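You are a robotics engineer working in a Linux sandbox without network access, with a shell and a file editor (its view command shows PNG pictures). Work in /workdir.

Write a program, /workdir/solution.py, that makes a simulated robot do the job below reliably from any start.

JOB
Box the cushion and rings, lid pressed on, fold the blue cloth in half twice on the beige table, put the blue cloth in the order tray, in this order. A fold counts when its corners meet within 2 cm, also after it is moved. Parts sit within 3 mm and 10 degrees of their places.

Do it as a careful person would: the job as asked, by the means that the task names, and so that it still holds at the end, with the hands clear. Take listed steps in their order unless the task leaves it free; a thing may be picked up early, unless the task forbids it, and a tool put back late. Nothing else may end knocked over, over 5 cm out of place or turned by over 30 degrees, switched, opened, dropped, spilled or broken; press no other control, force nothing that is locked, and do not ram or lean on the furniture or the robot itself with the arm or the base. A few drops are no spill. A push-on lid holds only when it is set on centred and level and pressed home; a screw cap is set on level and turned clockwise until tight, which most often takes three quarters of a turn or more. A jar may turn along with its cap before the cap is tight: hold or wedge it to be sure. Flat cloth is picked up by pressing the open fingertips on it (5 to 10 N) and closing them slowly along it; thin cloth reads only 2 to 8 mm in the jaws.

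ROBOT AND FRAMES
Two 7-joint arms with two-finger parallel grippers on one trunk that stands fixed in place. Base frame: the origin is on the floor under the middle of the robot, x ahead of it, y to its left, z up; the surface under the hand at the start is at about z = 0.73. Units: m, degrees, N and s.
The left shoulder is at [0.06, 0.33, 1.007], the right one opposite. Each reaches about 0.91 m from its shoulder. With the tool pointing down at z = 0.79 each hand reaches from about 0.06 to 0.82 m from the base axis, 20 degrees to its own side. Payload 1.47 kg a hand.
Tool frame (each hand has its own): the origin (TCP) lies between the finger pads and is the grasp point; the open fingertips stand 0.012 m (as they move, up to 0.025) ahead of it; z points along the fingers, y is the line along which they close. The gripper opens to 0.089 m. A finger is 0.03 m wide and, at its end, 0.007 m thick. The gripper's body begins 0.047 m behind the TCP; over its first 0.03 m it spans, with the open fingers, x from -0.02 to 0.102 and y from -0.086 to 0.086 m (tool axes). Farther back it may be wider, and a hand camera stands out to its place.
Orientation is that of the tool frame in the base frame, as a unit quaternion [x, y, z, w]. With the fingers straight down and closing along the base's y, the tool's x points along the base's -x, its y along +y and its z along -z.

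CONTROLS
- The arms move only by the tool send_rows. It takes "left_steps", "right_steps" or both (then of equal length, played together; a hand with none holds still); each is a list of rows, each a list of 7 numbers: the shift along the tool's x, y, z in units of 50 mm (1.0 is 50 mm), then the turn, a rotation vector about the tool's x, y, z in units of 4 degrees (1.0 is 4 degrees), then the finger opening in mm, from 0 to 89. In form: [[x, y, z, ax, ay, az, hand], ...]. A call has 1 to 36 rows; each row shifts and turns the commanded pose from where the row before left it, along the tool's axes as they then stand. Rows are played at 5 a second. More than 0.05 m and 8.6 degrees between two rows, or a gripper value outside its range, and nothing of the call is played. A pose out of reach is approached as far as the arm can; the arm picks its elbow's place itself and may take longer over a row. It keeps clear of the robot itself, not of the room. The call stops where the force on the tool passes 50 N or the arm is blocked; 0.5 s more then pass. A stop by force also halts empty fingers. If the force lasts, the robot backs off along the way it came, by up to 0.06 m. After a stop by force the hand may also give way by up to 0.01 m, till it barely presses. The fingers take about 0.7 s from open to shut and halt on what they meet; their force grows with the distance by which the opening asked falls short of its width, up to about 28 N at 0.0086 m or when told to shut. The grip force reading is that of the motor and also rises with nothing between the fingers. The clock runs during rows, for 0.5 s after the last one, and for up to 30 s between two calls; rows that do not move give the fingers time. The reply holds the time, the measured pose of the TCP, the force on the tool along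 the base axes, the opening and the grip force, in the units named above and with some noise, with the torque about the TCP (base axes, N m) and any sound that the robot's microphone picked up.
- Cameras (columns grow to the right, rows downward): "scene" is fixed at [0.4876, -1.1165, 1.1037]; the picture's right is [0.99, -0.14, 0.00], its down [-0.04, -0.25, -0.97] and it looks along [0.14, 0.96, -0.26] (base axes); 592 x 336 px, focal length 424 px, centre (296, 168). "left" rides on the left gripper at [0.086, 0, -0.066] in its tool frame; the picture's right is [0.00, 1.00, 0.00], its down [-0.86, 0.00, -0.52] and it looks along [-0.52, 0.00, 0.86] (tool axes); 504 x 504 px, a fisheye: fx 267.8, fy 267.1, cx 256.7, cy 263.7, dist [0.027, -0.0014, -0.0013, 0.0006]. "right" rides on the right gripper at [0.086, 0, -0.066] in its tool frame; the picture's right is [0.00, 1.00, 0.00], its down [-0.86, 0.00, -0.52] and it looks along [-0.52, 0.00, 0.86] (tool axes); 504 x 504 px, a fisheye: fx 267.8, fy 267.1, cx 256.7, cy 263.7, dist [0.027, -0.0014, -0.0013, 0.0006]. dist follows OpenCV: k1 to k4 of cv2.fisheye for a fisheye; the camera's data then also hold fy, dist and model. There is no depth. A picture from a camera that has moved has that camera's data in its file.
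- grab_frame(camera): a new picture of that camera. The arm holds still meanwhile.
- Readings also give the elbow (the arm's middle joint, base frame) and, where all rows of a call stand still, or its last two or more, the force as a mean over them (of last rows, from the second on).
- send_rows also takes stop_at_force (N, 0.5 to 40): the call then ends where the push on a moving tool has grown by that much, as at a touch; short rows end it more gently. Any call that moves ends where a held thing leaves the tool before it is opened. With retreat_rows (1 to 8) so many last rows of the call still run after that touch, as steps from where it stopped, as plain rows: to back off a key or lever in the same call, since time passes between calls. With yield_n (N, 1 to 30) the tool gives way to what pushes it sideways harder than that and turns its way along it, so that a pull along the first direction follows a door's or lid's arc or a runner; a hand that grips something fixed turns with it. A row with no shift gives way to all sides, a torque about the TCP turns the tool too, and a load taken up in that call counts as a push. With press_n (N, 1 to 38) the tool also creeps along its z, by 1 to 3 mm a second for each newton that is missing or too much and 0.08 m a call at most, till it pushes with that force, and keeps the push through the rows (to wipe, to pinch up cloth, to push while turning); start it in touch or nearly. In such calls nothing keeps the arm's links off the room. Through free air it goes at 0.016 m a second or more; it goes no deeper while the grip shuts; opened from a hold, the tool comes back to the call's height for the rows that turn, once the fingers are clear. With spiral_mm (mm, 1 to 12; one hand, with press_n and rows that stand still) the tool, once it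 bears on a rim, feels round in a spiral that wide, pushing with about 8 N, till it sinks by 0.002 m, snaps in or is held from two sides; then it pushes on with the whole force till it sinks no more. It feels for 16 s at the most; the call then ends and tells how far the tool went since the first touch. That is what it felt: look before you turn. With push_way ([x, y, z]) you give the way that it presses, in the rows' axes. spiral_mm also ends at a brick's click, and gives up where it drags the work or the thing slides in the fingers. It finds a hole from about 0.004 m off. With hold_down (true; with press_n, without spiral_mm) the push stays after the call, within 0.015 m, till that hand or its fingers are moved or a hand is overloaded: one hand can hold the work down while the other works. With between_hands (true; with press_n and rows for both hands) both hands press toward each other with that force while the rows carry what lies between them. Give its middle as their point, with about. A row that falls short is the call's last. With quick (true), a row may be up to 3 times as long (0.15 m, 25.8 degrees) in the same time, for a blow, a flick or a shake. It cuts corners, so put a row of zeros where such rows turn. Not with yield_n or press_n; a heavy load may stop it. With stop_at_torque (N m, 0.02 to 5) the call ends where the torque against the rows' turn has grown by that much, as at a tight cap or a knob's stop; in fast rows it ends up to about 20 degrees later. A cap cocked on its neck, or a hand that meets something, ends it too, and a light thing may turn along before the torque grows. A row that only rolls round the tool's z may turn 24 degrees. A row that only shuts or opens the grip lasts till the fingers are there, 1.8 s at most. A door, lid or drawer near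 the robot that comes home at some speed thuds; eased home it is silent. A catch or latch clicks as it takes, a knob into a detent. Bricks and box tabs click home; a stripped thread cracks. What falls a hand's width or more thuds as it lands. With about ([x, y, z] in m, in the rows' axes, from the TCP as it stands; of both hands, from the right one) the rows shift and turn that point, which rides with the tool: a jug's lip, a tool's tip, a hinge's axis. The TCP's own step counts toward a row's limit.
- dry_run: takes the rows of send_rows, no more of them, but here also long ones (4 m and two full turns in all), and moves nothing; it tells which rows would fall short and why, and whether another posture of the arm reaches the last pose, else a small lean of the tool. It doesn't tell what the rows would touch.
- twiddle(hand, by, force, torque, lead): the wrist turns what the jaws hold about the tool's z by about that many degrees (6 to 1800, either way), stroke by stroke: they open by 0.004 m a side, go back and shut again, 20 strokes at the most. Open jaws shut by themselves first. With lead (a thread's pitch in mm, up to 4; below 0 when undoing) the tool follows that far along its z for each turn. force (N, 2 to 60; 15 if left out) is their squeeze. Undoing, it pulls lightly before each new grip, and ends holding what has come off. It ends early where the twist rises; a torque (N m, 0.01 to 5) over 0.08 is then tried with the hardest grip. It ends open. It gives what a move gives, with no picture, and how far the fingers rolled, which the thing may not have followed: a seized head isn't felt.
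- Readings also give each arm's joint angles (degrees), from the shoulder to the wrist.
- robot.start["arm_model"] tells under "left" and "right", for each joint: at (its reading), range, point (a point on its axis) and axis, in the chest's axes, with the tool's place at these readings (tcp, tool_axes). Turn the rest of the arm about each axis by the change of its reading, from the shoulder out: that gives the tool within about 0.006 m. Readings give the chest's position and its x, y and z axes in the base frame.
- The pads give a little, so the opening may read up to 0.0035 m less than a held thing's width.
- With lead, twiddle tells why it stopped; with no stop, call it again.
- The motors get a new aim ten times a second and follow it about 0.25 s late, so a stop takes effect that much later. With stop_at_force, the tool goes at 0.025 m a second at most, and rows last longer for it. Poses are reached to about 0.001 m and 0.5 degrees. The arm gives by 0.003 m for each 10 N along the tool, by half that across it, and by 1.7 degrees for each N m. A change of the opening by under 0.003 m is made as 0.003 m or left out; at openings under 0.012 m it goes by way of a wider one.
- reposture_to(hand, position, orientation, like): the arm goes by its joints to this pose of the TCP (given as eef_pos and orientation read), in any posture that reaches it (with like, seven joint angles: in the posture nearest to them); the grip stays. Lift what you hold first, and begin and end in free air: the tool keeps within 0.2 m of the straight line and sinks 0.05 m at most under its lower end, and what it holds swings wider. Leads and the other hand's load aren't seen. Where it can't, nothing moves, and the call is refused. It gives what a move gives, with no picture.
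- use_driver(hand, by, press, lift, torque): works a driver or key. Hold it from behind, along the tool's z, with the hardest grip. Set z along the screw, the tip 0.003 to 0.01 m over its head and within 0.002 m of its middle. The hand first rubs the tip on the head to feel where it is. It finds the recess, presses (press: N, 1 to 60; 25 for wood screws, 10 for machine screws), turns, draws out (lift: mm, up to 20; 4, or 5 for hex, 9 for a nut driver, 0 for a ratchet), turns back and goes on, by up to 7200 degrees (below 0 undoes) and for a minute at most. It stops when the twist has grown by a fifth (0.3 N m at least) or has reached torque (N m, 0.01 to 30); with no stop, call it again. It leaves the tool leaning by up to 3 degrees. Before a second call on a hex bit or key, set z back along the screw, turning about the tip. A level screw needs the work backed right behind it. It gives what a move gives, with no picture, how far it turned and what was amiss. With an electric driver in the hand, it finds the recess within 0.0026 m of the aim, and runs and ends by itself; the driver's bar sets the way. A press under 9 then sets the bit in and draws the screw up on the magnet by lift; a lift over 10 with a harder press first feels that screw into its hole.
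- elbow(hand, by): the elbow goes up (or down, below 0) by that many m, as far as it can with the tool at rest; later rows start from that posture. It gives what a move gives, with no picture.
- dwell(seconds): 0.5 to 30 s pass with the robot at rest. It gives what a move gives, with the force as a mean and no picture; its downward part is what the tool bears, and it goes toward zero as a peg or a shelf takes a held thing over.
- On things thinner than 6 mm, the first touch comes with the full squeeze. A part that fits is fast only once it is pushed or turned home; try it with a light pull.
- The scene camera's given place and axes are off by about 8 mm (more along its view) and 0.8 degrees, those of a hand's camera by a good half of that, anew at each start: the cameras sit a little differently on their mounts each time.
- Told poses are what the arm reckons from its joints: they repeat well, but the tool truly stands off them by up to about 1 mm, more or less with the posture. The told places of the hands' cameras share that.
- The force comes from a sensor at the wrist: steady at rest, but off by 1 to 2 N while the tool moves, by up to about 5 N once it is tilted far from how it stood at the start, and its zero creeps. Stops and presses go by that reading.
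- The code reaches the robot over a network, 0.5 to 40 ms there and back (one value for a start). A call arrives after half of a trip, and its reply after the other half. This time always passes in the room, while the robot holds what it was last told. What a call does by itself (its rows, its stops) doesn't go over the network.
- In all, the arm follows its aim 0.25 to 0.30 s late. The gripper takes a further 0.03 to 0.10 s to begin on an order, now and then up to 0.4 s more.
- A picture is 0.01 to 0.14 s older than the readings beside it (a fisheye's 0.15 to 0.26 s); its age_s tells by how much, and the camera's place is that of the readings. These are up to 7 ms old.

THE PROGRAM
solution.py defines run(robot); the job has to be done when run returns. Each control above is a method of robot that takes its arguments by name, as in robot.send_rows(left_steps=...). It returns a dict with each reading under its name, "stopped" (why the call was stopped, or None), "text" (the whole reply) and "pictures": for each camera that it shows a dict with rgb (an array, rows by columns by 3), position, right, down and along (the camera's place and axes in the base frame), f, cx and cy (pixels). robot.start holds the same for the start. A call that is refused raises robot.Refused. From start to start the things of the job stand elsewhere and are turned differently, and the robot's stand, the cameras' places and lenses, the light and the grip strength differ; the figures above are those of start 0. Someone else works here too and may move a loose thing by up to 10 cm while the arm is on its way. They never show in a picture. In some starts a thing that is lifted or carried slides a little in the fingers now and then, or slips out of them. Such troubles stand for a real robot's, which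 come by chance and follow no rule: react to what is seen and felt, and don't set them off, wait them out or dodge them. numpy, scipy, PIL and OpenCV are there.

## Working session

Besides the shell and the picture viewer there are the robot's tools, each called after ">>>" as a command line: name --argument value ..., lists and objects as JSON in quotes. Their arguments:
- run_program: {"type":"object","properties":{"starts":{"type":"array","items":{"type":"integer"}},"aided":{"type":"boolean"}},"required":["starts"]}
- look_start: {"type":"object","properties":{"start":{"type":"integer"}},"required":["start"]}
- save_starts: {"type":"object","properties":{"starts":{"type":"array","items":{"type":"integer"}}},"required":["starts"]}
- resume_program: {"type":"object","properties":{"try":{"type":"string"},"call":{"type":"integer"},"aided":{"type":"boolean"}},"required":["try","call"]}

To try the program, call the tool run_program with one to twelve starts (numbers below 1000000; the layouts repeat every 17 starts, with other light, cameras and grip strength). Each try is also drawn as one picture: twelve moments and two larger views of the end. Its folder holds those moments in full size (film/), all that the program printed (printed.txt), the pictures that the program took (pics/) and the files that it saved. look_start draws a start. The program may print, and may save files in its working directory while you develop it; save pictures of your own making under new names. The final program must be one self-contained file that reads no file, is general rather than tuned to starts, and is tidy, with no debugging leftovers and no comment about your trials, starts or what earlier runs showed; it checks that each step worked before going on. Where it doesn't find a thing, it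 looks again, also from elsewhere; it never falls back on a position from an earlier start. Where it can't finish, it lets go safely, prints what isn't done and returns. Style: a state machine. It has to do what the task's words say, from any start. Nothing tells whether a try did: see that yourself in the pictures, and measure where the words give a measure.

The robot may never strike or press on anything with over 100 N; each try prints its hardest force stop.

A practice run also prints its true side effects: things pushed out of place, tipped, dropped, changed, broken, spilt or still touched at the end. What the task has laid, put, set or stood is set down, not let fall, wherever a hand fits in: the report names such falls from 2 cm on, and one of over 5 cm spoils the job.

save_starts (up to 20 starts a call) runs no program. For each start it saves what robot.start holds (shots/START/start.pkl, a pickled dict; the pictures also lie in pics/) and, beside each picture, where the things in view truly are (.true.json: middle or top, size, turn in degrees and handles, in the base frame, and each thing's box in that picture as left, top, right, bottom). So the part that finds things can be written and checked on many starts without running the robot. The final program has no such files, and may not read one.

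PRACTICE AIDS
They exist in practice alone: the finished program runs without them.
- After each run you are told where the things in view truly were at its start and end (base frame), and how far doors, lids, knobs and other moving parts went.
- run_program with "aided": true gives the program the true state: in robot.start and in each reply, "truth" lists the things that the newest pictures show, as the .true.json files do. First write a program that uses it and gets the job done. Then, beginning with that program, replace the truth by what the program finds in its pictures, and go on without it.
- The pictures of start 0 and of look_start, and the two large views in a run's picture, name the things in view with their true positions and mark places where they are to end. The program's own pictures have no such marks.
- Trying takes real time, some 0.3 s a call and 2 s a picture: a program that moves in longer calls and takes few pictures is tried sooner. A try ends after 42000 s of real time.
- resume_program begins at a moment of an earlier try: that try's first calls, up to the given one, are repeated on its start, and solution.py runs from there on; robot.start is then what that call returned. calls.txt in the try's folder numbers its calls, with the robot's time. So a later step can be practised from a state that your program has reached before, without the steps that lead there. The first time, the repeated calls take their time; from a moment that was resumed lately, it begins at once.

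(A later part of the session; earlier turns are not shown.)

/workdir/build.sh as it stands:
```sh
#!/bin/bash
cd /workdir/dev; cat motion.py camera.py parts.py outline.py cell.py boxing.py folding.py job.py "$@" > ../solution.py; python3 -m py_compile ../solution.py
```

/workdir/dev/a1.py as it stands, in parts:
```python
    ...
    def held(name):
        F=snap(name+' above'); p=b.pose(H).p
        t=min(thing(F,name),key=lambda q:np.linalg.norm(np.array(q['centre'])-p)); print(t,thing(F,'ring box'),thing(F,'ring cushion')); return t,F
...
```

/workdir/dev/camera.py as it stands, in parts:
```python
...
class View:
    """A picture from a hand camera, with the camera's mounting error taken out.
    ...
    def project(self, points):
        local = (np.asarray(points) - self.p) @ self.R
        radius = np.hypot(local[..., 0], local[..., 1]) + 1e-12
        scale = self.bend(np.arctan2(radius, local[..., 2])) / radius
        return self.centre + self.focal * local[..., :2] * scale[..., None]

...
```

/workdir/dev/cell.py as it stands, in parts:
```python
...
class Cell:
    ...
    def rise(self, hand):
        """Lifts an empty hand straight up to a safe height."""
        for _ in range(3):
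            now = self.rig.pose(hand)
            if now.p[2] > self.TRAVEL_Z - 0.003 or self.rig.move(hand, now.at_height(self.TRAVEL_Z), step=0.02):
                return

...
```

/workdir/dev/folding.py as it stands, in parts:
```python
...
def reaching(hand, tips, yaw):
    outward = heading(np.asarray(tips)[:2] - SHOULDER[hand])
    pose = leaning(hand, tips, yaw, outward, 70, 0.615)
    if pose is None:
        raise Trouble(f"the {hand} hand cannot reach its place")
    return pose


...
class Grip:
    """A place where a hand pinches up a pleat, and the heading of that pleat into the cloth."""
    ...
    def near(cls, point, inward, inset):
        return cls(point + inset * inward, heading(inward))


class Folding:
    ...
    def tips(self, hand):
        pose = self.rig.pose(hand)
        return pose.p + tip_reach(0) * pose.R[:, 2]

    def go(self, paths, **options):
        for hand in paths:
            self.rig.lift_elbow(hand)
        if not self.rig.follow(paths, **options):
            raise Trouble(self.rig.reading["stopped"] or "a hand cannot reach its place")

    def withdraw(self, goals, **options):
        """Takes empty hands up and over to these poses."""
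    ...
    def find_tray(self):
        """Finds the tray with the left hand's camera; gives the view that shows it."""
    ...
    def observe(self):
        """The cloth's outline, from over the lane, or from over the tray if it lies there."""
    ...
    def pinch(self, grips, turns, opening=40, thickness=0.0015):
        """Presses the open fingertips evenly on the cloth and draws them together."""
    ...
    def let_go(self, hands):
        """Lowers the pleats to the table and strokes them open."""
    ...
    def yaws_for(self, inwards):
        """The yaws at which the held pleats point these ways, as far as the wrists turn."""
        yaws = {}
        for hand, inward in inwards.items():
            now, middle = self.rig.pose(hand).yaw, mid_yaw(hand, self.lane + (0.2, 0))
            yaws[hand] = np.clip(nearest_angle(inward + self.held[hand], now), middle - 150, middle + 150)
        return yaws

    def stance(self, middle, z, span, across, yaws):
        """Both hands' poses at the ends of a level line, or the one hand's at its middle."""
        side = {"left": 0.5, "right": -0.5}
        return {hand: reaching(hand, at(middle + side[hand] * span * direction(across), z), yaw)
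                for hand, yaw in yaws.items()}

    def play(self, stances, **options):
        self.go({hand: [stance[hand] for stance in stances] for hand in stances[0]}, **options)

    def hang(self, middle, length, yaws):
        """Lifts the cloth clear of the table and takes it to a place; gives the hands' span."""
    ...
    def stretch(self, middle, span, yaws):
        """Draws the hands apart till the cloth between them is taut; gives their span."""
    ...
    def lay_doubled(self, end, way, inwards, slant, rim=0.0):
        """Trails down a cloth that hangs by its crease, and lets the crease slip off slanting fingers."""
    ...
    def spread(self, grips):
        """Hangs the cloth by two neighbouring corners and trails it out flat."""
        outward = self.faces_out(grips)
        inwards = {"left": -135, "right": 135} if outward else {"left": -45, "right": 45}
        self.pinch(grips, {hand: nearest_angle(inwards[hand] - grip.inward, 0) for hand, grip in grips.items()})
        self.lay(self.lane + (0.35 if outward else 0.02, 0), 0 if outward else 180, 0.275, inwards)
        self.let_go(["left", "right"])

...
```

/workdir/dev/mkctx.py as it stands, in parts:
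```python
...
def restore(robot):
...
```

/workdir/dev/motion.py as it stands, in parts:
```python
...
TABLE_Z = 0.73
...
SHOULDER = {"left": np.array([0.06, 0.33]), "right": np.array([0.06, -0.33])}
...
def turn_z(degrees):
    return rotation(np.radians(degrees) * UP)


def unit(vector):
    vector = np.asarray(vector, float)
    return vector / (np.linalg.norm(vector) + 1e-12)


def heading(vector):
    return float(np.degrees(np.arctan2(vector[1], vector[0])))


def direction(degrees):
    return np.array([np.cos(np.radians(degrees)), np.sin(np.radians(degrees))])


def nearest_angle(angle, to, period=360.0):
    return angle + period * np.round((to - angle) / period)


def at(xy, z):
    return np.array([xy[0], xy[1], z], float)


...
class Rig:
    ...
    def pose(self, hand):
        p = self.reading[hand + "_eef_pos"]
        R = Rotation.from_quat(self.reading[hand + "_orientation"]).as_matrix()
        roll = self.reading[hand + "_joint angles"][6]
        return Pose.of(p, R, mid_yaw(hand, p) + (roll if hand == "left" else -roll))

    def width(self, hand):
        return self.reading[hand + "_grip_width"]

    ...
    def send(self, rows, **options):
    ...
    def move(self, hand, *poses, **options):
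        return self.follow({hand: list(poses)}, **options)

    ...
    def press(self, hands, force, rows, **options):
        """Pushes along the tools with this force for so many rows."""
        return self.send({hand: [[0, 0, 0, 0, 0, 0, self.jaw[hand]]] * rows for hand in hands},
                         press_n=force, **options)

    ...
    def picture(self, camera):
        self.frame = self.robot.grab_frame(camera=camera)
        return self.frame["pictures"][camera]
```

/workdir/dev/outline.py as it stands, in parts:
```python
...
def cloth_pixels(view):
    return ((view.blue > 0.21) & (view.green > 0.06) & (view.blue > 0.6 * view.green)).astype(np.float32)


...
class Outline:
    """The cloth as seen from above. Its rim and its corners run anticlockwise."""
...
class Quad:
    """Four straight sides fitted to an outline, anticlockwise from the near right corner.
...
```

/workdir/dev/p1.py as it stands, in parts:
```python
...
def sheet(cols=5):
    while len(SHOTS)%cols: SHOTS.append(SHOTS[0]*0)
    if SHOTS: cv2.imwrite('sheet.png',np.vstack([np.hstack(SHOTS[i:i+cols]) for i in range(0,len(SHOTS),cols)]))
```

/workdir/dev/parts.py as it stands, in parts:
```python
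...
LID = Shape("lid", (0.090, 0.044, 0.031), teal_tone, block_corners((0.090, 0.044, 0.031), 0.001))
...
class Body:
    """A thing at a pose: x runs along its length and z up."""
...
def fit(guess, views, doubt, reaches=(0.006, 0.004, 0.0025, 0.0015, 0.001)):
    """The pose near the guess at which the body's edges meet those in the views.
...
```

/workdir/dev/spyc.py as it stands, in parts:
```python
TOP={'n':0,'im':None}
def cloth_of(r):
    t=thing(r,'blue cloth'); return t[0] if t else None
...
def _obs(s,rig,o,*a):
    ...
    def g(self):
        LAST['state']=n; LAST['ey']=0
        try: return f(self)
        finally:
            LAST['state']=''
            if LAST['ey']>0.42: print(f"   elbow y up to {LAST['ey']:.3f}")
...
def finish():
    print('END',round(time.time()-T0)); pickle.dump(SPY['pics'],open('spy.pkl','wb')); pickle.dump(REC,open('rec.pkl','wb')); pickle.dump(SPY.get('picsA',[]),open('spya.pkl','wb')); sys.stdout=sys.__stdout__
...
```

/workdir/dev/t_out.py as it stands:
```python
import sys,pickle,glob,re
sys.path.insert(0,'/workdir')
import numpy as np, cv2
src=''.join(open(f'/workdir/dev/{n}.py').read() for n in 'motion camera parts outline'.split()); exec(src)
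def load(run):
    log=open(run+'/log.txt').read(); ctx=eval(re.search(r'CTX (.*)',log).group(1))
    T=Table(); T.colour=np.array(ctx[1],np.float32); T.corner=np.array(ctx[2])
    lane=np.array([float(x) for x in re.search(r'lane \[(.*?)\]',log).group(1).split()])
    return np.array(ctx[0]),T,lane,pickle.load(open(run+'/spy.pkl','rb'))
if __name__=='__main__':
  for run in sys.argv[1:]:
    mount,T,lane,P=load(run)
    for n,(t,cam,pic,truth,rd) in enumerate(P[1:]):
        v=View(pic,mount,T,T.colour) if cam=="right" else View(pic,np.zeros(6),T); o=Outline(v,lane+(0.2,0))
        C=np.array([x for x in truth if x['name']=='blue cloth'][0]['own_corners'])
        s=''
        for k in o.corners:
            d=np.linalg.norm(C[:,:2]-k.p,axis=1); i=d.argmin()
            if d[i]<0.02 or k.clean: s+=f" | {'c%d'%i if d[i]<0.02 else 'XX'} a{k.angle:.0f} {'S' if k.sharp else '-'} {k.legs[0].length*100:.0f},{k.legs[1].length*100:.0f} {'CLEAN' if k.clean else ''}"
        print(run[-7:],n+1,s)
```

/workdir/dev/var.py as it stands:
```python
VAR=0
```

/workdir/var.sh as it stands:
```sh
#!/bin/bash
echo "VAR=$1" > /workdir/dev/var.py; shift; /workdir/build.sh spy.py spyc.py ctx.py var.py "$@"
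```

```bash
cd /workdir && sed -n 136,439p dev/boxing.py
```

```text
        return worth[best], xy[best]

    # ---- handling ----

    def room(self, points, but=None):
        """How far points are from the nearest of the things known, leaving one body out."""
        others = [other for other in sum(self.known.values(), [self.box] if self.box else [])
                  if but is None or np.linalg.norm(other.p[:2] - but.p[:2]) > 0.015
                  and (other.shape is not but.shape or but.shape is RING)]
        return min((Patch(other.p, *other.shape.size[:2], other.yaw).distance(points).min() for other in others),
                   default=1.0)

    def grip_point(self, body, opening):
        """The place along a thing, from its middle, where the fingers best pass the things beside it."""
        fingers = np.array([(x, side * (opening / 2000 + 0.004), 0) for x in (-0.015, 0, 0.015) for side in (-1, 1)])
        body = facing(body, at(direction(mid_yaw(self.HAND, body.p)), 0))
        slides = np.array([0, -0.5, 0.5, -1, 1]) * (0.012 if body.shape is RING else 0.032)
        return max(slides, key=lambda slide: min(self.room(body.place(fingers + (slide, 0, 0)), body), 0.01)
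                   - 0.1 * abs(slide) - 0.02 * self.blocked.count(slide))

    def grasp_pose(self, body, slide):
        """The pose that takes a thing squarely by its sides, pitched as far as the arm's reach needs."""
        shape, middle = body.shape, mid_yaw(self.HAND, body.p)
        upright = turn_z(body.yaw) if shape is RING else body.R
        upright = facing(Body(shape, body.p, upright), at(direction(middle), 0)).R
        for pitch in np.radians([0, -6, 6, -12, 12, -18, 18, -24, -30]):
            height = shape.size[2] / 2 - FITS[shape].grip + (shape is not RING) * 0.012 * np.sin(abs(pitch))
            tips = body.p + upright @ (slide, 0, height)
            R = upright @ Pose.FLIP @ rotation([0, -pitch, 0])
            pose = Pose.of(tips - tip_reach(shape.size[1]) * R[:, 2], R, middle)
            if in_reach(self.HAND, pose):
                return pose
        raise Trouble(f"the {shape.name} is out of reach")

    def pick(self, body, first_view):
        """Takes a thing by its sides after a last look at it; gives its pose in the tool's frame."""
        rig, shape = self.rig, body.shape
        opening = 1000 * shape.size[1] + (18 if self.calibrated else 22)
        slide = self.grip_point(body, opening)
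        grasp = self.grasp_pose(body, slide)
        self.cell.travel(self.HAND, grasp.shifted(-0.03 * grasp.R[:, 2]), jaw=opening)
        view = self.cell.look()
        turns = (3, 0.1, 4) if shape is RING else (4, 4, 3)
        if self.calibrated:
            body = fit(body, [first_view, view], spread(3, 3, 6, *turns))
        body = fit(body, [view], spread(3, 3, 0.3 if self.calibrated else 4, *turns))
        if body.support < 0.5:
            raise Trouble(f"the {shape.name} is no longer in its place")
        grasp = self.grasp_pose(body, slide)
        inward = grasp.R[:, 2]
        if rig.move(self.HAND, grasp.shifted(-0.018 * inward), step=0.01, rest=1, stop_at_force=8):
            rig.move(self.HAND, grasp.shifted((0 if self.calibrated else 0.018) * inward), step=0.004, stop_at_force=4)
        if (grasp.p - rig.pose(self.HAND).p) @ inward > FITS[shape].grip - 0.004:
            self.blocked.append(slide)
            raise Trouble(f"the fingers met something beside the {shape.name}")
        if not self.calibrated:
            rig.move(self.HAND, rig.pose(self.HAND).shifted(-0.005 * inward), step=0.005)
        self.blocked = []
        self.origin = rig.pose(self.HAND)
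        rig.set_jaws([self.HAND], max(13.0, 1000 * shape.size[1] + 4))
        rig.shut(self.HAND, max(0.0, 1000 * shape.size[1] - 9))
        self.check_hold(shape, 0.001)
        tool = rig.pose(self.HAND)
        p, up = tool.R.T @ (body.p - tool.p), tool.R.T @ (UP if shape is RING else body.R[:, 2])
        return Body(shape, (p[0], 0, p[2]), rotation([0, np.arctan2(-up[0], -up[2]), 0]) @ np.diag([1.0, -1.0, -1.0]))

    def check_hold(self, shape, askew=0.003):
        if not -0.003 < self.rig.width(self.HAND) - shape.size[1] < askew:
            raise Trouble(f"the {shape.name} is not square between the fingers")

    def see_held(self, held, view):
        """Measures how a thing sits in the fingers now; gives its pose in the base frame."""
        self.check_hold(held.shape)
        tool = self.rig.pose(self.HAND)
        guess = Body(held.shape, tool.p + tool.R @ held.p, tool.R @ held.R)
        aside = 0.5 if self.calibrated else 4
        doubt = spread(4, aside, 1.5, 0.3, 0.1, 0.3) if held.shape is RING else spread(5, aside, 4, 0.5, 6, 0.5)
        body = fit(guess, [view], doubt)
        for slide in ((0, 0, -0.005), (0.007, 0, -0.002), (-0.007, 0, -0.002)):
            if body.support < 0.7:
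                body = max(body, fit(guess.moved(np.r_[slide, 0, 0, 0]), [view], doubt), key=lambda b: b.support)
        if body.support < 0.45:
            raise Trouble(f"the {held.shape.name} is not seen in the fingers")
        return body

    def carrier(self, body):
        """A function that gives the tool's pose for any pose of the body now held."""
        tool = self.rig.pose(self.HAND)

        def holding(goal):
            turn = goal.R @ body.R.T
            return Pose.of(goal.p + turn @ (tool.p - body.p), turn @ tool.R, tool.yaw)

        return holding

    def let_go(self, shape):
        self.rig.set_jaws([self.HAND], 1000 * shape.size[1] + 12, 2)
        self.origin = None
        self.cell.rise(self.HAND)

    def set_down(self, held, xy):
        """Stands the held thing on the table, level and lengthwise ahead."""
        shape = held.shape
        body = self.see_held(held, self.cell.look_from(Pose(at(xy, TABLE_Z + 0.08), 180)))
        holding = self.carrier(body)
        goal = facing(Body(shape, at(xy, TABLE_Z + shape.size[2] / 2), np.eye(3)), body.R[:, 0])
        self.rig.move(self.HAND, holding(goal).shifted(0.016 * UP), step=0.015)
        self.rig.move(self.HAND, holding(goal).shifted(-0.016 * UP), step=0.003, stop_at_force=4)
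        self.check_hold(shape)
        if not self.rig.stopped:
            raise Trouble(f"the {shape.name} did not meet the table")
        self.rig.press([self.HAND], 6, 3)
        self.let_go(shape)
        return goal

    def stand_up(self, ring):
        """Takes a ring that lies flat across its width, and stands it near the table's right edge."""
        rig, cell = self.rig, self.cell

        def holding(centre, yaw, pitch):
            pose = Pose(centre, yaw, np.radians(pitch) * at(direction(yaw + 90), 0))
            return pose.shifted(pose.R @ (0.007, 0, 0.002 - tip_reach(0.022)))

        def fingers(yaw):
            return [ring.p[:2] + x * direction(yaw) + y * direction(yaw + 90)
                    for x in (-0.022, -0.007, 0.008) for y in (-0.021, 0.021)]

        yaw = max(mid_yaw(self.HAND, ring.p) + np.array([0, 30, -30, 60, -60, 90, -90]),
                  key=lambda yaw: min(self.room(fingers(yaw), ring), 0.012) - 0.02 * self.blocked.count(round(yaw, -1)))
        cell.travel(self.HAND, holding(ring.p + 0.035 * UP, yaw, -6), jaw=34)
        ring = fit(ring, [cell.look()], spread(4, 4, 2, 3, 0.1, 3))
        grasp = holding(ring.p, yaw, -6)
        rig.move(self.HAND, grasp.shifted(0.012 * UP), grasp.shifted(-0.01 * UP), step=0.003, stop_at_force=3)
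        rig.move(self.HAND, rig.pose(self.HAND).shifted(0.0015 * UP))
        self.origin = rig.pose(self.HAND)
        rig.shut(self.HAND, 13)
        if abs(rig.width(self.HAND) - RING.size[0]) > 0.003:
            self.blocked.append(round(yaw, -1))
            raise Trouble("the flat ring is not between the fingers")
        spots = [at((x, cell.table.corner[1] + 0.055), TABLE_Z + RING.size[2] / 2) for x in np.arange(0.42, 0.64, 0.03)]
        spot = max(spots, key=lambda spot: min(self.room([spot], ring), cell.board.distance(spot) + 0.05, 0.11))
        cell.travel(self.HAND, holding(spot + 0.15 * UP, 270, 0))
        upright = holding(spot, 270, 80)
        if not rig.move(self.HAND, upright.shifted(0.15 * UP), upright.shifted(0.03 * UP), step=0.03):
            raise Trouble("the ring cannot be stood up")
        rig.move(self.HAND, upright.shifted(-0.008 * UP), step=0.003, stop_at_force=3)
        rig.move(self.HAND, rig.pose(self.HAND).shifted(0.0005 * UP))
        rig.set_jaws([self.HAND], 40, 4)
        self.origin, self.blocked = None, []
        back = rig.pose(self.HAND).shifted(-0.04 * upright.R[:, 2])
        rig.move(self.HAND, back, back.shifted(0.15 * UP), holding(spot + 0.2 * UP, 225, 0), step=0.03)
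        self.known[RING].insert(0, Body(RING, spot, np.eye(3)))

    def sink(self, seated):
        """Lowers the held part towards its seat till it touches; gives how far short it is."""
        self.rig.move(self.HAND, self.rig.pose(self.HAND).at_height(seated.p[2] - 0.005), step=0.002, stop_at_force=3)
        return self.rig.pose(self.HAND).p[2] - seated.p[2]

    def enter_by_corner(self, holding, on_rim):
        """Dips one corner past the rim, pushes the light box flush with it side by side and levels the part."""
        how = FITS[on_rim.shape]
        side = np.sign(on_rim.R[0, 0]) * (-1 if how.over else 1)
        corner = np.array([side * how.corner[0], side * how.corner[1], -on_rim.shape.size[2] / 2])
        way = np.sign([*how.corner, 0]) * np.sign(on_rim.R[0, 0]) / 1000

        def stage(along, across, sink, pitch, roll):
            R = on_rim.R @ rotation(np.radians([0, side * pitch * how.tilt[0], 0])) \
                @ rotation(np.radians([-side * roll * how.tilt[1], 0, 0]))
            place = on_rim.place(corner + way * (along, across, 0) - sink * UP)
            return holding(Body(on_rim.shape, place - R @ corner, R))

        self.rig.move(self.HAND, stage(0, 0, -0.005, 0, 0), stage(-2.5, -2.5, -0.005, 0.5, 0.5),
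                      stage(-2.5, -2.5, -0.003, 1, 1), step=0.005, turn=5, rest=1)
        pushes = [(-2.5, -2.5, 1, 1), (2, -2.5, 1, 1), (2, 2, 1, 1), (2, 2, 1, 1), (3.5, 2, 1, 1), (4.5, 2, 0, 1),
                  (4.5, 2, 0, 1), (4.5, 3.5, 0, 1)] if how.tilt[0] else [(0, -2.5, 1, 1), (0, 3.5, 1, 1)]
        pushes += [(pushes[-1][0], 3.5 + 1.5 * share, 0, 1 - share) for share in (0.25, 0.5, 0.75, 1)]
        self.rig.move(self.HAND, *(stage(x, y, how.sink, pitch, roll) for x, y, pitch, roll in pushes),
                      step=0.002, turn=3, stop_at_force=8, rest=1)

    def insert(self, held, pick_place=lambda view: 0.0):
        """Takes the held part to its seat in the box and presses it home."""
        rig, shape, how = self.rig, held.shape, FITS[held.shape]
        rig.sounds = ""
        for _ in range(4):
            view = self.find_box(self.cell.look_from(self.above(self.box)))
            body = self.see_held(held, view)
            holding = self.carrier(body)
            self.box = facing(self.box, body.R[:, 0])
            seat = Body(shape, self.box.place((pick_place(view), 0, how.seat)), turn_z(self.box.yaw))
            seated = holding(seat)
            self.cell.travel(self.HAND, seated.shifted((how.depth + 0.016) * UP))
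            rig.move(self.HAND, seated.shifted((how.depth + 0.005) * UP), step=0.01, rest=1)
            short = self.sink(seated)
            self.check_hold(shape)
            if how.depth - 0.0035 < short < how.depth + 0.004:
                rim = short if abs(short - how.depth) < 0.0025 else how.depth
                self.enter_by_corner(holding, Body(shape, seat.p + rim * UP, seat.R))
                short = self.sink(seated)
                self.check_hold(shape)
            if -0.003 < short < how.depth - 0.0035 and np.linalg.norm(rig.pose(self.HAND).lean - seated.lean) < 0.06:
                rig.press([self.HAND], how.force if short < 0.003 else 8, 7)
                if rig.pose(self.HAND).p[2] < seated.p[2] + 0.0025:
                    return self.let_go(shape)
            rig.move(self.HAND, rig.pose(self.HAND).shifted(0.025 * UP), step=0.005)
        raise Trouble(f"the {shape.name} does not go in")

    def free_hand(self):
        """Puts what the hand holds back where it came from, and lifts the open hand clear."""
        rig = self.rig
        if self.origin and 1000 * rig.width(self.HAND) > rig.jaw[self.HAND] + 3:
            now = rig.pose(self.HAND)
            if np.linalg.norm(now.p - self.origin.p) > 0.01:
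                rig.move(self.HAND, now.at_height(Cell.TRAVEL_Z), self.origin.at_height(Cell.TRAVEL_Z),
                         self.origin.shifted(0.025 * UP), step=0.03)
                rig.move(self.HAND, self.origin.shifted(-0.02 * UP), step=0.003, stop_at_force=3)
            rig.set_jaws([self.HAND], min(89, 1000 * rig.width(self.HAND) + 12), 2)
        self.origin = None
        self.cell.rise(self.HAND)
        now = rig.pose(self.HAND)
        rig.move(self.HAND, Pose(at(now.p, TABLE_Z + 0.24), mid_yaw(self.HAND, now.p)), jaw=89, rest=2)
        rig.unwind(self.HAND)
        self.note(self.cell.look())

    def empty_pockets(self, view):
        """The places along the box of the pockets that show no copper."""
        patch = np.stack(np.meshgrid(np.linspace(-0.006, 0.006, 9), np.linspace(-0.002, 0.002, 3), 0.029), -1)[:, :, 0]
        return [x for x in (-POCKET_PITCH, 0.0, POCKET_PITCH)
                if np.median(view.sample(view.green, view.project(self.box.place(patch + (x, 0, 0))))) > -0.2]

    # ---- states ----

    def survey(self):
        self.rig.follow({hand: [pose] for hand, pose in Cell.PARK.items()}, jaw=89, rest=2)
        views = []
        for lookout in self.LOOKOUTS:
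            views.append(self.cell.look_from(lookout))
            self.note(views[-1])
            self.cell.board = self.cell.board or spot_board(views[-1], Grid(views[-1].p, 0.36, 0.0015))
            if len(views) > 1 and self.cell.board and all(self.known.values()):
                worth, self.station = max((self.free_place(view) for view in views), key=lambda place: place[0])
                if worth > -0.03:
                    return "set box"
        raise Trouble("not all things were found, or no free place for the box")

    def set_box(self):
        self.box = self.set_down(self.pick(*self.locate(BOX)), self.station)
        return "calibrate"

    def calibrate(self):
        poses = [Pose(at(self.box.p[:2] + back * direction(yaw), TABLE_Z + z), yaw)
                 for yaw, back, z in ((180, 0.02, 0.09), (100, 0.08, 0.10), (180, 0.06, 0.25), (260, 0.08, 0.10))]
        mount = calibrate(self.box, [self.cell.look_from(pose) for pose in poses])
        if mount is None:
            raise Trouble("the views of the box disagree")
        self.cell.mount, self.calibrated = mount, True
        return "cushion"

    def put_cushion(self):
        self.has_cushion = False
        self.insert(self.pick(*self.locate(CUSHION)))
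        self.has_cushion = True
        self.find_box(self.cell.look_from(self.above(self.box)))
        if self.box.tilt > 5 or abs(self.box.p[2] - TABLE_Z - BOX.size[2] / 2) > 0.003:
            self.known[CUSHION] = [Body(CUSHION, self.box.p, self.box.R)]
            self.box = Body(BOX, at(self.box.p, TABLE_Z + BOX.size[2] / 2), turn_z(self.box.yaw))
            raise Trouble("the cushion is not seated")
        return "ring"

    def put_ring(self):
        if not self.empty_pockets(self.find_box(self.cell.look_from(self.above(self.box)))):
            return "lid"
        ring, view = self.locate(RING)
        if ring.tilt > 45:
            self.stand_up(ring)
        else:
            self.insert(self.pick(ring, view), lambda view: self.empty_pockets(view)[0])
        return "ring"

    def put_lid(self):
        self.insert(self.pick(*self.locate(LID)))
        return "press"

    def press_lid(self):
        """Presses on the lid with the fingertips, unless it has been heard to snap home."""
        rig = self.rig
        for along in (0.0, 0.02, -0.02):
            if "snap" in rig.sounds:
                break
            self.known[LID] = [Body(LID, self.box.p + FITS[LID].seat * UP, self.box.R)]
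            lid, _ = self.locate(LID)
            if lid.tilt > 5 or abs(lid.p[2] - self.box.p[2] - FITS[LID].seat) > 0.005:
                self.known[LID] = [lid]
                return "lid"
            self.box = Body(BOX, at(lid.p, self.box.p[2]), turn_z(lid.yaw))
            touch = Pose(lid.place((along, 0, 0.04)), nearest_angle(lid.yaw, mid_yaw(self.HAND, lid.p), 180))
            self.cell.travel(self.HAND, touch.shifted(0.012 * UP), jaw=20)
            rig.move(self.HAND, touch.shifted(-0.008 * UP), step=0.002, stop_at_force=3)
            for force in (14, 26, 33, 38):
                if "snap" not in rig.sounds:
                    rig.press([self.HAND], force, 8)
            self.cell.rise(self.HAND)
        if "snap" not in rig.sounds:
            raise Trouble("the lid did not snap home")
        return "lane"
```

```bash
cd /workdir && cat > dev/t_cal.py <<'E'
import sys,glob; exec(open('/workdir/dev/t_out.py').read().split("if __name__")[0])
def both(run):
    try: return load(run.split('/')[-1])
    except Exception: return load(run)
for run in sorted(glob.glob('/workdir/runs/029*')):
    mount,T,lane,P=both(run); out=[]
    for n,(t,cam,pic,truth,rd) in enumerate(P[:6]):
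        L=[x for x in (truth or []) if x['name']=='ring box lid']
        if not L or cam!='right': continue
        v=View(pic,mount,T,T.colour); g=Body(LID,np.array(L[0]['centre']),turn_z(L[0]['yaw'])); b=fit(g,[v],spread(8,8,0.1,0.1,0.1,1),(0.009,0.006,0.004,0.002))
        out.append(((b.p-g.p)[:2]*1000).round(1).tolist()+[round(b.support,1)])
    print(run[-8:],(mount[:3]*1000).round(1),np.degrees(mount[3:]).round(2),out[:3])
mount,T,lane,P=both('/workdir/runs/032_start3'); t,cam,pic,truth,rd=P[0]; v=View(pic,mount,T,T.colour); C=np.array([x for x in truth if x['name']=='blue cloth'][0]['own_corners'])
im=cv2.resize(v.rgb[...,::-1],None,fx=8,fy=8,interpolation=cv2.INTER_CUBIC); m=cv2.resize(cloth_pixels(v),None,fx=8,fy=8); cv2.drawContours(im,cv2.findContours((m>0.5).astype(np.uint8),cv2.RETR_EXTERNAL,cv2.CHAIN_APPROX_NONE)[0],-1,(255,255,255),1)
S=[]
for q in v.project(C):
    x,y=((q+0.5)*8).astype(int); cv2.circle(im,(x,y),4,(0,0,255),-1); S.append(im[y-160:y+160,x-160:x+160])
cv2.imwrite('/workdir/v/a.png',np.hstack(S))
E
python3 dev/t_cal.py
```

```text
_start10 [-0.7  5.1  8.6] [-0.05  0.61  0.18] [[-2.3, 12.1, np.float64(0.4)], [-2.7, 11.6, np.float64(0.5)], [-2.5, 12.2, np.float64(0.5)]]
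_start11 [ -2.5   0.4 -13.3] [-0.35  0.71  0.17] [[0.6, -2.3, np.float64(0.7)], [0.5, -2.4, np.float64(0.7)], [0.4, -1.5, np.float64(0.7)]]
_start12 [ 2.9 -1.7 -5.5] [-0.21  0.41  0.27] [[-2.9, 2.9, np.float64(0.4)], [-2.9, 1.3, np.float64(0.3)], [-2.9, 0.8, np.float64(0.3)]]
9_start2 [ 1.3  1.4 -3.6] [-0.17  0.65  0.09] [[-1.5, 11.2, np.float64(0.5)], [-0.8, 10.3, np.float64(0.5)], [-0.4, 10.6, np.float64(0.5)]]
9_start3 [-0.3  3.3  0.3] [-0.38  0.54 -0.28] [[-1.6, 11.0, np.float64(0.5)], [-1.3, 10.9, np.float64(0.5)], [-1.8, 11.2, np.float64(0.5)]]
9_start4 [ 0.1 -2.1 -0.1] [0.2  0.01 0.02] [[-2.1, 10.1, np.float64(0.5)], [-2.3, 10.5, np.float64(0.5)], [-2.1, 10.4, np.float64(0.5)]]
9_start5 [-0.9  0.4 -5.3] [ 0.03 -0.23 -0.25] [[-0.9, 10.7, np.float64(0.5)], [-1.2, 9.9, np.float64(0.5)], [-1.6, 9.6, np.float64(0.5)]]
9_start6 [ 1.1 -2.1 -1.3] [-0.11  0.03 -0.06] [[-1.9, 10.1, np.float64(0.5)], [-2.1, 10.0, np.float64(0.5)], [-2.5, 10.2, np.float64(0.5)]]
9_start8 [ 1.1 -2.6  5.6] [ 0.09  0.72 -0.32] [[-0.2, 8.8, np.float64(0.8)], [0.6, -0.5, np.float64(0.7)], [-0.3, 1.9, np.float64(0.7)]]
9_start9 [ 1.   4.3 -2. ] [-0.1   0.28 -0.19] [[-0.3, 10.3, np.float64(0.6)], [-0.3, 10.4, np.float64(0.6)], [-0.0, 10.1, np.float64(0.6)]]
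```

View /workdir/v/a.png

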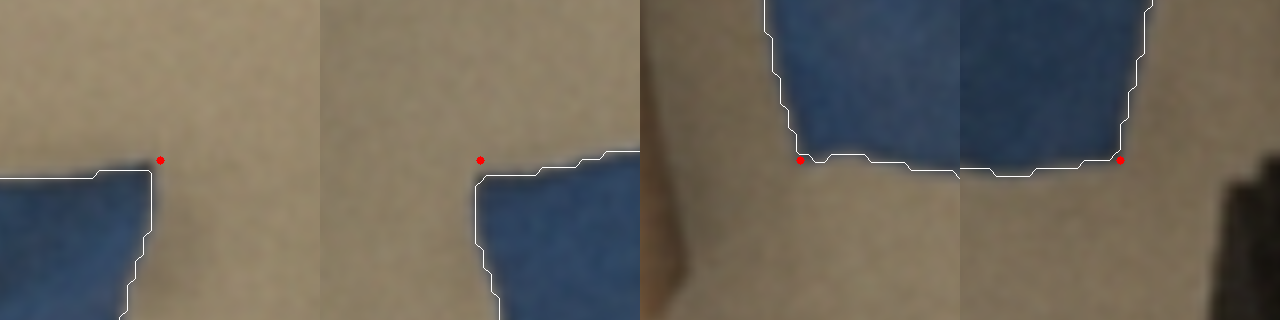

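```bash
cd /workdir
cat > dev/p5.py <<'E'
def show(F,tag):
    fr=F.rig.robot.grab_frame(camera='scene'); C=np.array(cloth_of(fr)['own_corners']); SH.append(cv2.resize(fr['pictures']['scene']['rgb'][40:230,170:370,::-1],None,fx=2,fy=2))
    print(tag,(C*1000).round().astype(int).tolist(),{h[0]:(F.tips(h)*1000).round().astype(int).tolist() for h in F.held})
SH=[]
def run(robot):
    job=restore(robot); F=job.folding; rig=F.rig
    try:
        F.outline=F.observe(); c=Quad(F.outline).corners
        grips={'right':Grip.near(c[0],unit(c[2]-c[0]),0.032),'left':Grip.near(c[3],unit(c[1]-c[3]),0.032)}
        inwards={'left':-45,'right':45}; show(F,'flat')
        F.pinch(grips,{h:nearest_angle(inwards[h]-g.inward,0) for h,g in grips.items()})
        yaws=F.yaws_for(inwards); crease=F.lane+(0.26,0); X=np.array([1.0,0])
        span=F.hang(crease-0.22*X,0.275,yaws); span=F.stretch(crease-0.22*X,span,yaws); show(F,'hang')
        F.play([F.stance(crease+x*X,TABLE_Z+z,span,90,yaws) for x,z in ((-0.22,0.29),(-0.15,0.25),(0.03,0.125))],step=0.028,rest=2); show(F,'half')
        for h in SHOULDER: SH.append(cv2.resize(rig.picture(h)['rgb'][...,::-1],(400,380)))
        F.play([F.stance(crease+x*X,TABLE_Z+z,span,90,yaws) for x,z in ((-0.02,0.118),(-0.06,0.09))],step=0.02,rest=2); show(F,'back')
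        F.play([F.stance(crease+x*X,TABLE_Z+z,span,90,yaws) for x,z in ((-0.11,0.045),(-0.135,0.016))],step=0.02,rest=2); show(F,'down')
        for h in SHOULDER: SH.append(cv2.resize(rig.picture(h)['rgb'][...,::-1],(400,380)))
        F.let_go(['left','right']); show(F,'free')
        F.observe(); SH.append(cv2.resize(TOP['im'],(400,380)))
    except Trouble as e: print('TROUBLE',e)
    finally:
        while len(SH)%4: SH.append(SH[0]*0)
        cv2.imwrite('sheet.png',np.vstack([np.hstack(SH[i:i+4]) for i in range(0,len(SH),4)])); finish()
E
./var.sh 0 p5.py
```

```text
(no output)
```

>>> resume_program --try "029_start3" --call 190 --aided true

```text
start 3: the program ran to its end; ended at 371 s after 41 calls; force stops 0; side effects: none; picture: runs/034_start3/film.png
truly, at the start (base frame, m): ring box middle [0.292, -0.216, 0.747], turned 126.0 degrees; ring cushion middle [0.439, -0.122, 0.751], turned -162.0 degrees; copper ring middle [0.392, -0.191, 0.75], turned 118.0 degrees; copper ring middle [0.266, -0.353, 0.741], turned -18.0 degrees; copper ring middle [0.324, -0.357, 0.741], turned 132.0 degrees; ring box lid middle [0.292, -0.05, 0.754], turned -125.0 degrees; blue cloth middle [0.431, 0.129, 0.746], its own corners [[0.494, 0.043, 0.731], [0.43, 0.132, 0.731], [0.338, 0.237, 0.731], [0.498, 0.132, 0.731]], 28% lying open; beige table top [0.596, 0.152, 0.73], turned 90.0 degrees; order tray top [0.382, 0.446, 0.734], turned -100.0 degrees; grey work board middle [0.377, -0.156, 0.737], turned -75.0 degrees
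truly, at the end (base frame, m): ring box middle [0.619, -0.266, 0.738], turned 180.0 degrees; ring box lid middle [0.619, -0.266, 0.762], turned 180.0 degrees; blue cloth middle [0.503, 0.135, 0.733], its own corners [[0.392, 0.005, 0.732], [0.451, 0.309, 0.737], [0.443, 0.272, 0.749], [0.433, -0.02, 0.742]], 52% lying open; beige table top [0.596, 0.152, 0.73], turned 90.0 degrees; order tray top [0.382, 0.446, 0.734], turned -100.0 degrees; order tray middle [0.382, 0.446, 0.744], turned -100.0 degrees; grey work board middle [0.377, -0.156, 0.737], turned -75.0 degrees
```

```bash
cd /workdir && tail -n +4 runs/034_start3/log.txt | cut -c1-200
```

```text
 317.2 observe top1 cover 1.05 true [307 305 306 304] diag [435 430] quad [297 304 313 309] flaw 7
flat [[588, -18, 735], [596, 287, 735], [290, 299, 741], [281, -5, 734]] {}
 343.3 shut w 0.0019 F 21.3
 347.2 shut w 0.0027 F 19.8
 348.6 pinch r 4.9>1.9mm 22N  +0.3/0.1 +0.4/0.1 l 4.1>2.7mm 19N  +0.1/0.2 +0.1/0.2
 354.1 stretch 0.260 -> 0.265
hang [[344, -4, 760], [381, 291, 780], [360, 274, 1062], [344, -16, 1053]] {'r': [369, -1, 1050], 'l': [370, 263, 1050]}
half [[406, 3, 732], [447, 311, 738], [609, 273, 867], [593, -17, 858]] {'r': [619, -1, 856], 'l': [619, 262, 854]}
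back [[405, 4, 732], [447, 311, 738], [520, 275, 833], [505, -16, 823]] {'r': [531, -1, 821], 'l': [530, 263, 820]}
down [[394, 3, 732], [450, 309, 738], [445, 275, 759], [430, -17, 751]] {'r': [456, -2, 748], 'l': [455, 264, 747]}
free [[392, 5, 732], [451, 309, 737], [443, 272, 749], [433, -20, 742]] {}
 371.2 observe top2 cover 0.57 true [ 49 310  40 292] diag [272 330] quad [172 323 149 317] flaw 12
END 238
```

View /workdir/runs/034_start3/sheet.png

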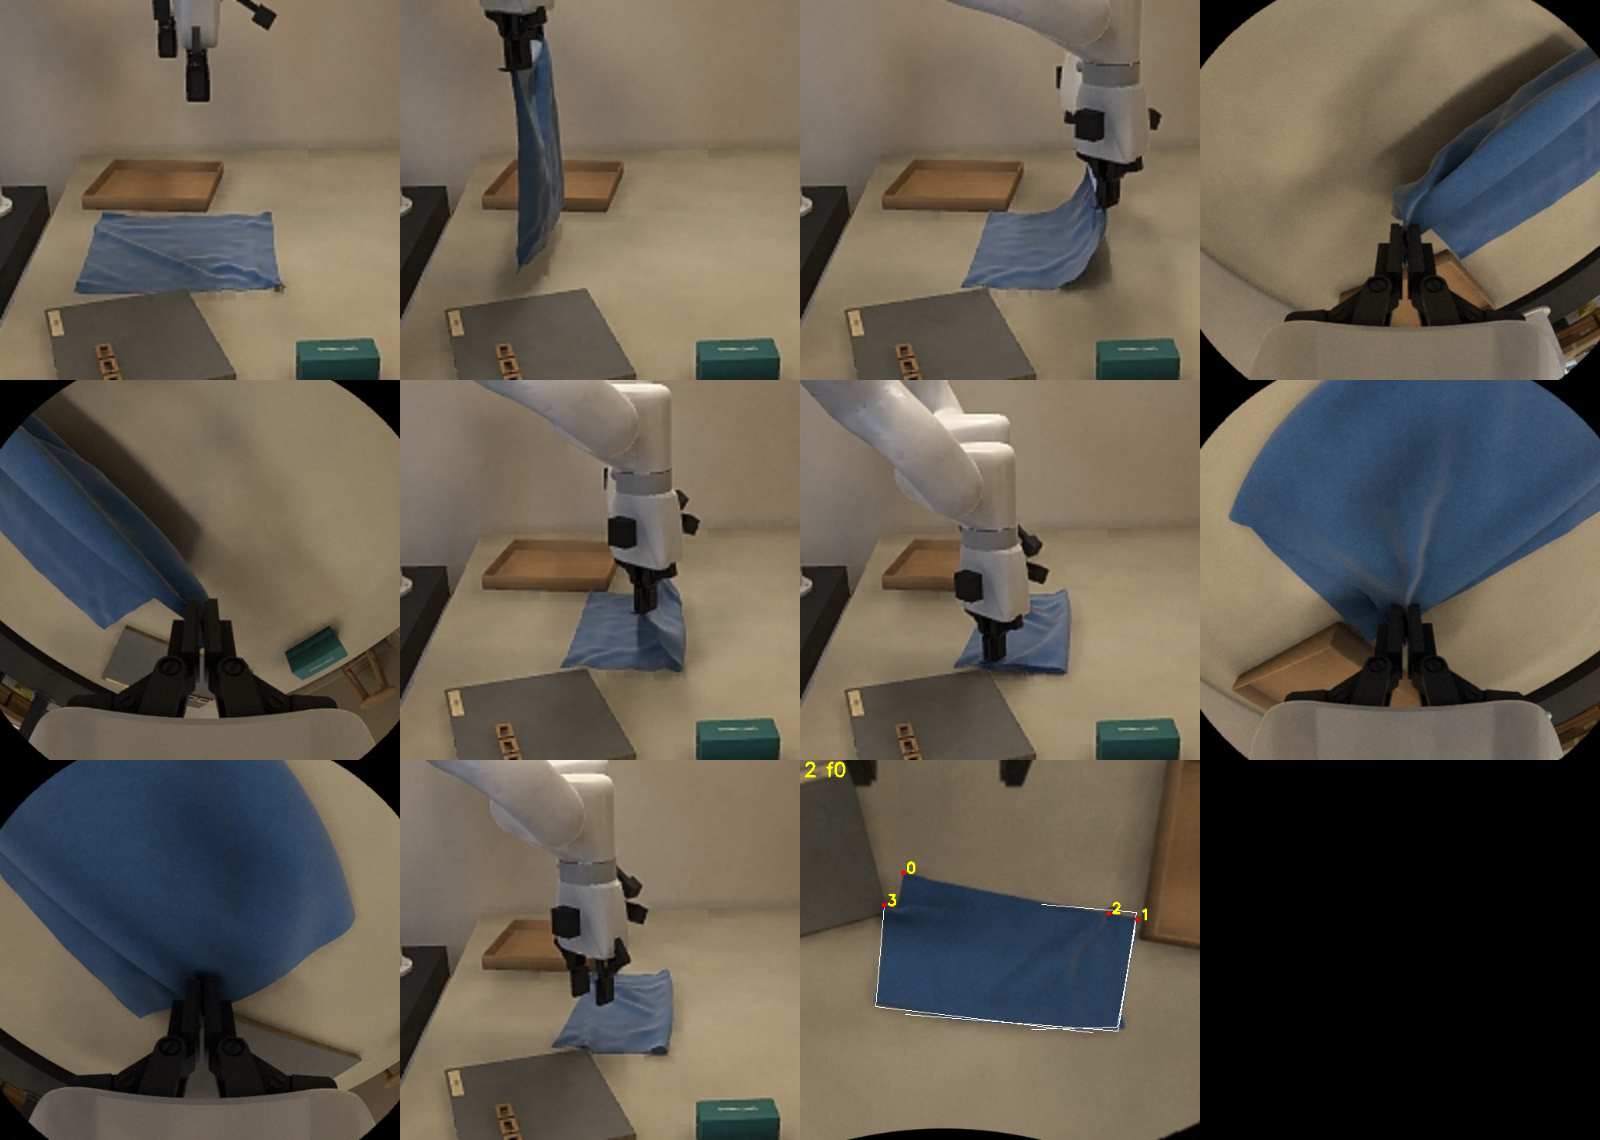

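```bash
cd /workdir
tail -n 1 runs/033_start3/calls.txt | cut -c1-80; cat > dev/p6.py <<'E'
SH=[]
def show(F,tag,box=(20,190,130,330)):
    fr=F.rig.robot.grab_frame(camera='scene'); C=np.array(cloth_of(fr)['own_corners']); SH.append(cv2.resize(fr['pictures']['scene']['rgb'][box[0]:box[1],box[2]:box[3],::-1],(400,340)))
    h=F.rig.pose('left').yaw-Y0[0] if F.held or tag=='free' else 0
    print(tag,(((C[1:]-C[0])@turn_z(h))*1000).round().astype(int).tolist(),'max',round(1000*max(np.linalg.norm(a-b) for a in C for b in C)),'w',F.rig.width('left'))
Y0=[0]
def run(robot):
    job=restore(robot); F=job.folding; rig=F.rig; tray=F.cell.tray
    try:
        F.outline=F.observe(); q=Quad(F.outline); c=q.corners; show(F,'start'); F.withdraw({'right':Cell.PARK['right']})
        if VAR in (0,2):
            d=unit(c[3]-c[1]); g=Grip(c.mean(0)-0.012*d,heading(d)); goal=nearest_angle(tray.yaw+45,g.inward,90); op=(50,0,40)[VAR]
            F.pinch({'left':g},{'left':goal-g.inward},op); Y0[0]=rig.pose('left').yaw; show(F,'pinched')
            yaw=Y0[0]+goal-g.inward; end=tray.middle-0.012*direction(goal)
            F.go({'left':[reaching('left',at(g.xy,TABLE_Z+0.125),Y0[0])]},step=0.025,rest=1); show(F,'hang')
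            F.go({'left':[reaching('left',at(end,TABLE_Z+0.125),yaw),reaching('left',at(end,TABLE_Z+0.05),yaw)]},step=0.025,rest=1); show(F,'half')
            rig.move('left',reaching('left',at(end,TABLE_Z+0.004),yaw),step=0.01,stop_at_force=4); show(F,'down')
            rig.press(['left'],9,2); rig.send({'left':[[0,0,0,0,0,0,j] for j in np.linspace(14,op+8,9)]},press_n=9); F.held.clear()
            F.cell.rise('left'); show(F,'free')
        else:
            along=heading(c[2]-c[3]); way=nearest_angle(tray.yaw,90,90)
            F.pinch({'left':Grip(q.middles[2]+0.008*direction(along-90),along)},{'left':0},28); Y0[0]=rig.pose('left').yaw; show(F,'pinched')
            F.lay_doubled(tray.middle+0.045*direction(way),way,{'left':way-90},25,rim=0.028); show(F,'free')
        F.outline=Outline(F.find_tray(),tray.middle); print(_obs(F,rig,F.outline)); SH.append(cv2.resize(TOP['im'][70:410,60:460],(400,340)))
    except Trouble as e: print('TROUBLE',e)
    finally:
        while len(SH)%4: SH.append(SH[0]*0)
        cv2.imwrite('sheet.png',np.vstack([np.hstack(SH[i:i+4]) for i in range(0,len(SH),4)])); finish()
E
./var.sh 0 p6.py
```

```text
240 403.4 s grab_frame
```

>>> resume_program --try "033_start3" --call 240 --aided true

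```text
start 3: the program ran to its end; ended at 444 s after 27 calls; force stops 0; side effects: none; picture: runs/035_start3/film.png
truly, at the start (base frame, m): ring box middle [0.292, -0.216, 0.747], turned 126.0 degrees; ring cushion middle [0.439, -0.122, 0.751], turned -162.0 degrees; copper ring middle [0.392, -0.191, 0.75], turned 118.0 degrees; copper ring middle [0.266, -0.353, 0.741], turned -18.0 degrees; copper ring middle [0.324, -0.357, 0.741], turned 132.0 degrees; ring box lid middle [0.292, -0.05, 0.754], turned -125.0 degrees; blue cloth middle [0.431, 0.129, 0.746], its own corners [[0.494, 0.043, 0.731], [0.43, 0.132, 0.731], [0.338, 0.237, 0.731], [0.498, 0.132, 0.731]], 28% lying open; beige table top [0.596, 0.152, 0.73], turned 90.0 degrees; order tray top [0.382, 0.446, 0.734], turned -100.0 degrees; grey work board middle [0.377, -0.156, 0.737], turned -75.0 degrees
truly, at the end (base frame, m): ring box middle [0.619, -0.266, 0.738], turned 180.0 degrees; ring box lid middle [0.619, -0.266, 0.762], turned 180.0 degrees; blue cloth middle [0.374, 0.448, 0.747], its own corners [[0.456, 0.36, 0.735], [0.425, 0.371, 0.735], [0.402, 0.381, 0.739], [0.431, 0.387, 0.737]], 21% lying open; beige table top [0.596, 0.152, 0.73], turned 90.0 degrees; order tray top [0.382, 0.446, 0.734], turned -100.0 degrees; order tray middle [0.382, 0.446, 0.744], turned -100.0 degrees; grey work board middle [0.377, -0.156, 0.737], turned -75.0 degrees
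```

```bash
cd /workdir && ./var.sh 1 p6.py
```

```text
(no output)
```

>>> resume_program --try "033_start3" --call 240 --aided true

```text
start 3: the program ran to its end; ended at 433 s after 21 calls; force stops 0; side effects: none; picture: runs/036_start3/film.png
truly, at the start (base frame, m): ring box middle [0.292, -0.216, 0.747], turned 126.0 degrees; ring cushion middle [0.439, -0.122, 0.751], turned -162.0 degrees; copper ring middle [0.392, -0.191, 0.75], turned 118.0 degrees; copper ring middle [0.266, -0.353, 0.741], turned -18.0 degrees; copper ring middle [0.324, -0.357, 0.741], turned 132.0 degrees; ring box lid middle [0.292, -0.05, 0.754], turned -125.0 degrees; blue cloth middle [0.431, 0.129, 0.746], its own corners [[0.494, 0.043, 0.731], [0.43, 0.132, 0.731], [0.338, 0.237, 0.731], [0.498, 0.132, 0.731]], 28% lying open; beige table top [0.596, 0.152, 0.73], turned 90.0 degrees; order tray top [0.382, 0.446, 0.734], turned -100.0 degrees; grey work board middle [0.377, -0.156, 0.737], turned -75.0 degrees
truly, at the end (base frame, m): ring box middle [0.619, -0.266, 0.738], turned 180.0 degrees; ring box lid middle [0.619, -0.266, 0.762], turned 180.0 degrees; blue cloth middle [0.356, 0.394, 0.748], its own corners [[0.439, 0.336, 0.749], [0.436, 0.33, 0.742], [0.288, 0.279, 0.738], [0.299, 0.302, 0.733]], 31% lying open; beige table top [0.596, 0.152, 0.73], turned 90.0 degrees; order tray top [0.385, 0.455, 0.734], turned -100.0 degrees; order tray middle [0.385, 0.455, 0.744], turned -100.0 degrees; grey work board middle [0.377, -0.156, 0.737], turned -75.0 degrees
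```

```bash
cd /workdir && tail -q -n +4 runs/03[56]_start3/log.txt | cut -c1-200; python3 -c "
import cv2,numpy as np
cv2.imwrite('v/a.png',cv2.resize(np.vstack([cv2.imread(f'runs/03{i}_start3/sheet.png') for i in (5,6)]),None,fx=0.85,fy=0.85))"
```

```text
start [[2, 10, -4], [-31, -9, -1], [-21, 7, -7]] max 38 w 0.0157
 426.8 shut w 0.0027 F 24.5
 428.2 pinch l 5.1>2.7mm 25N  -0.6/0.0 -0.4/0.1
pinched [[5, 14, -14], [-29, -3, -8], [-20, 13, -17]] max 38 w 0.0027
hang [[-4, 55, -111], [-30, 31, -68], [-16, 37, -51]] max 124 w 0.0027
half [[-12, 16, -21], [-34, 22, -20], [-7, 34, -23]] max 45 w 0.0027
down [[-33, 8, -7], [-55, 15, -7], [-29, 23, -8]] max 57 w 0.0027
free [[-33, 5, 0], [-57, 11, 4], [-30, 22, 2]] max 58 w 0.0575
top2 cover 0.22 true [37 33 25 30] diag [58 17] quad [144 143 164 142] flaw 18
END 425
start [[2, 10, -4], [-31, -9, -1], [-21, 7, -7]] max 38 w 0.0157
 419.4 pinch l 2.4>1.9mm 25N  -0.9/-0.2 -0.5/-1.0
pinched [[0, 4, -7], [-33, -16, 0], [-22, 3, -7]] max 39 w 0.0019
 424.0 elbow left [-0.074, 0.2542, 1.262] -> [-0.066, 0.3361, 1.2758] tcp [0.35 0.27 0.96]
free [[-2, -6, -7], [-137, -85, -11], [-131, -60, -16]] max 162 w 0.0159
top2 cover 0.33
END 108
```

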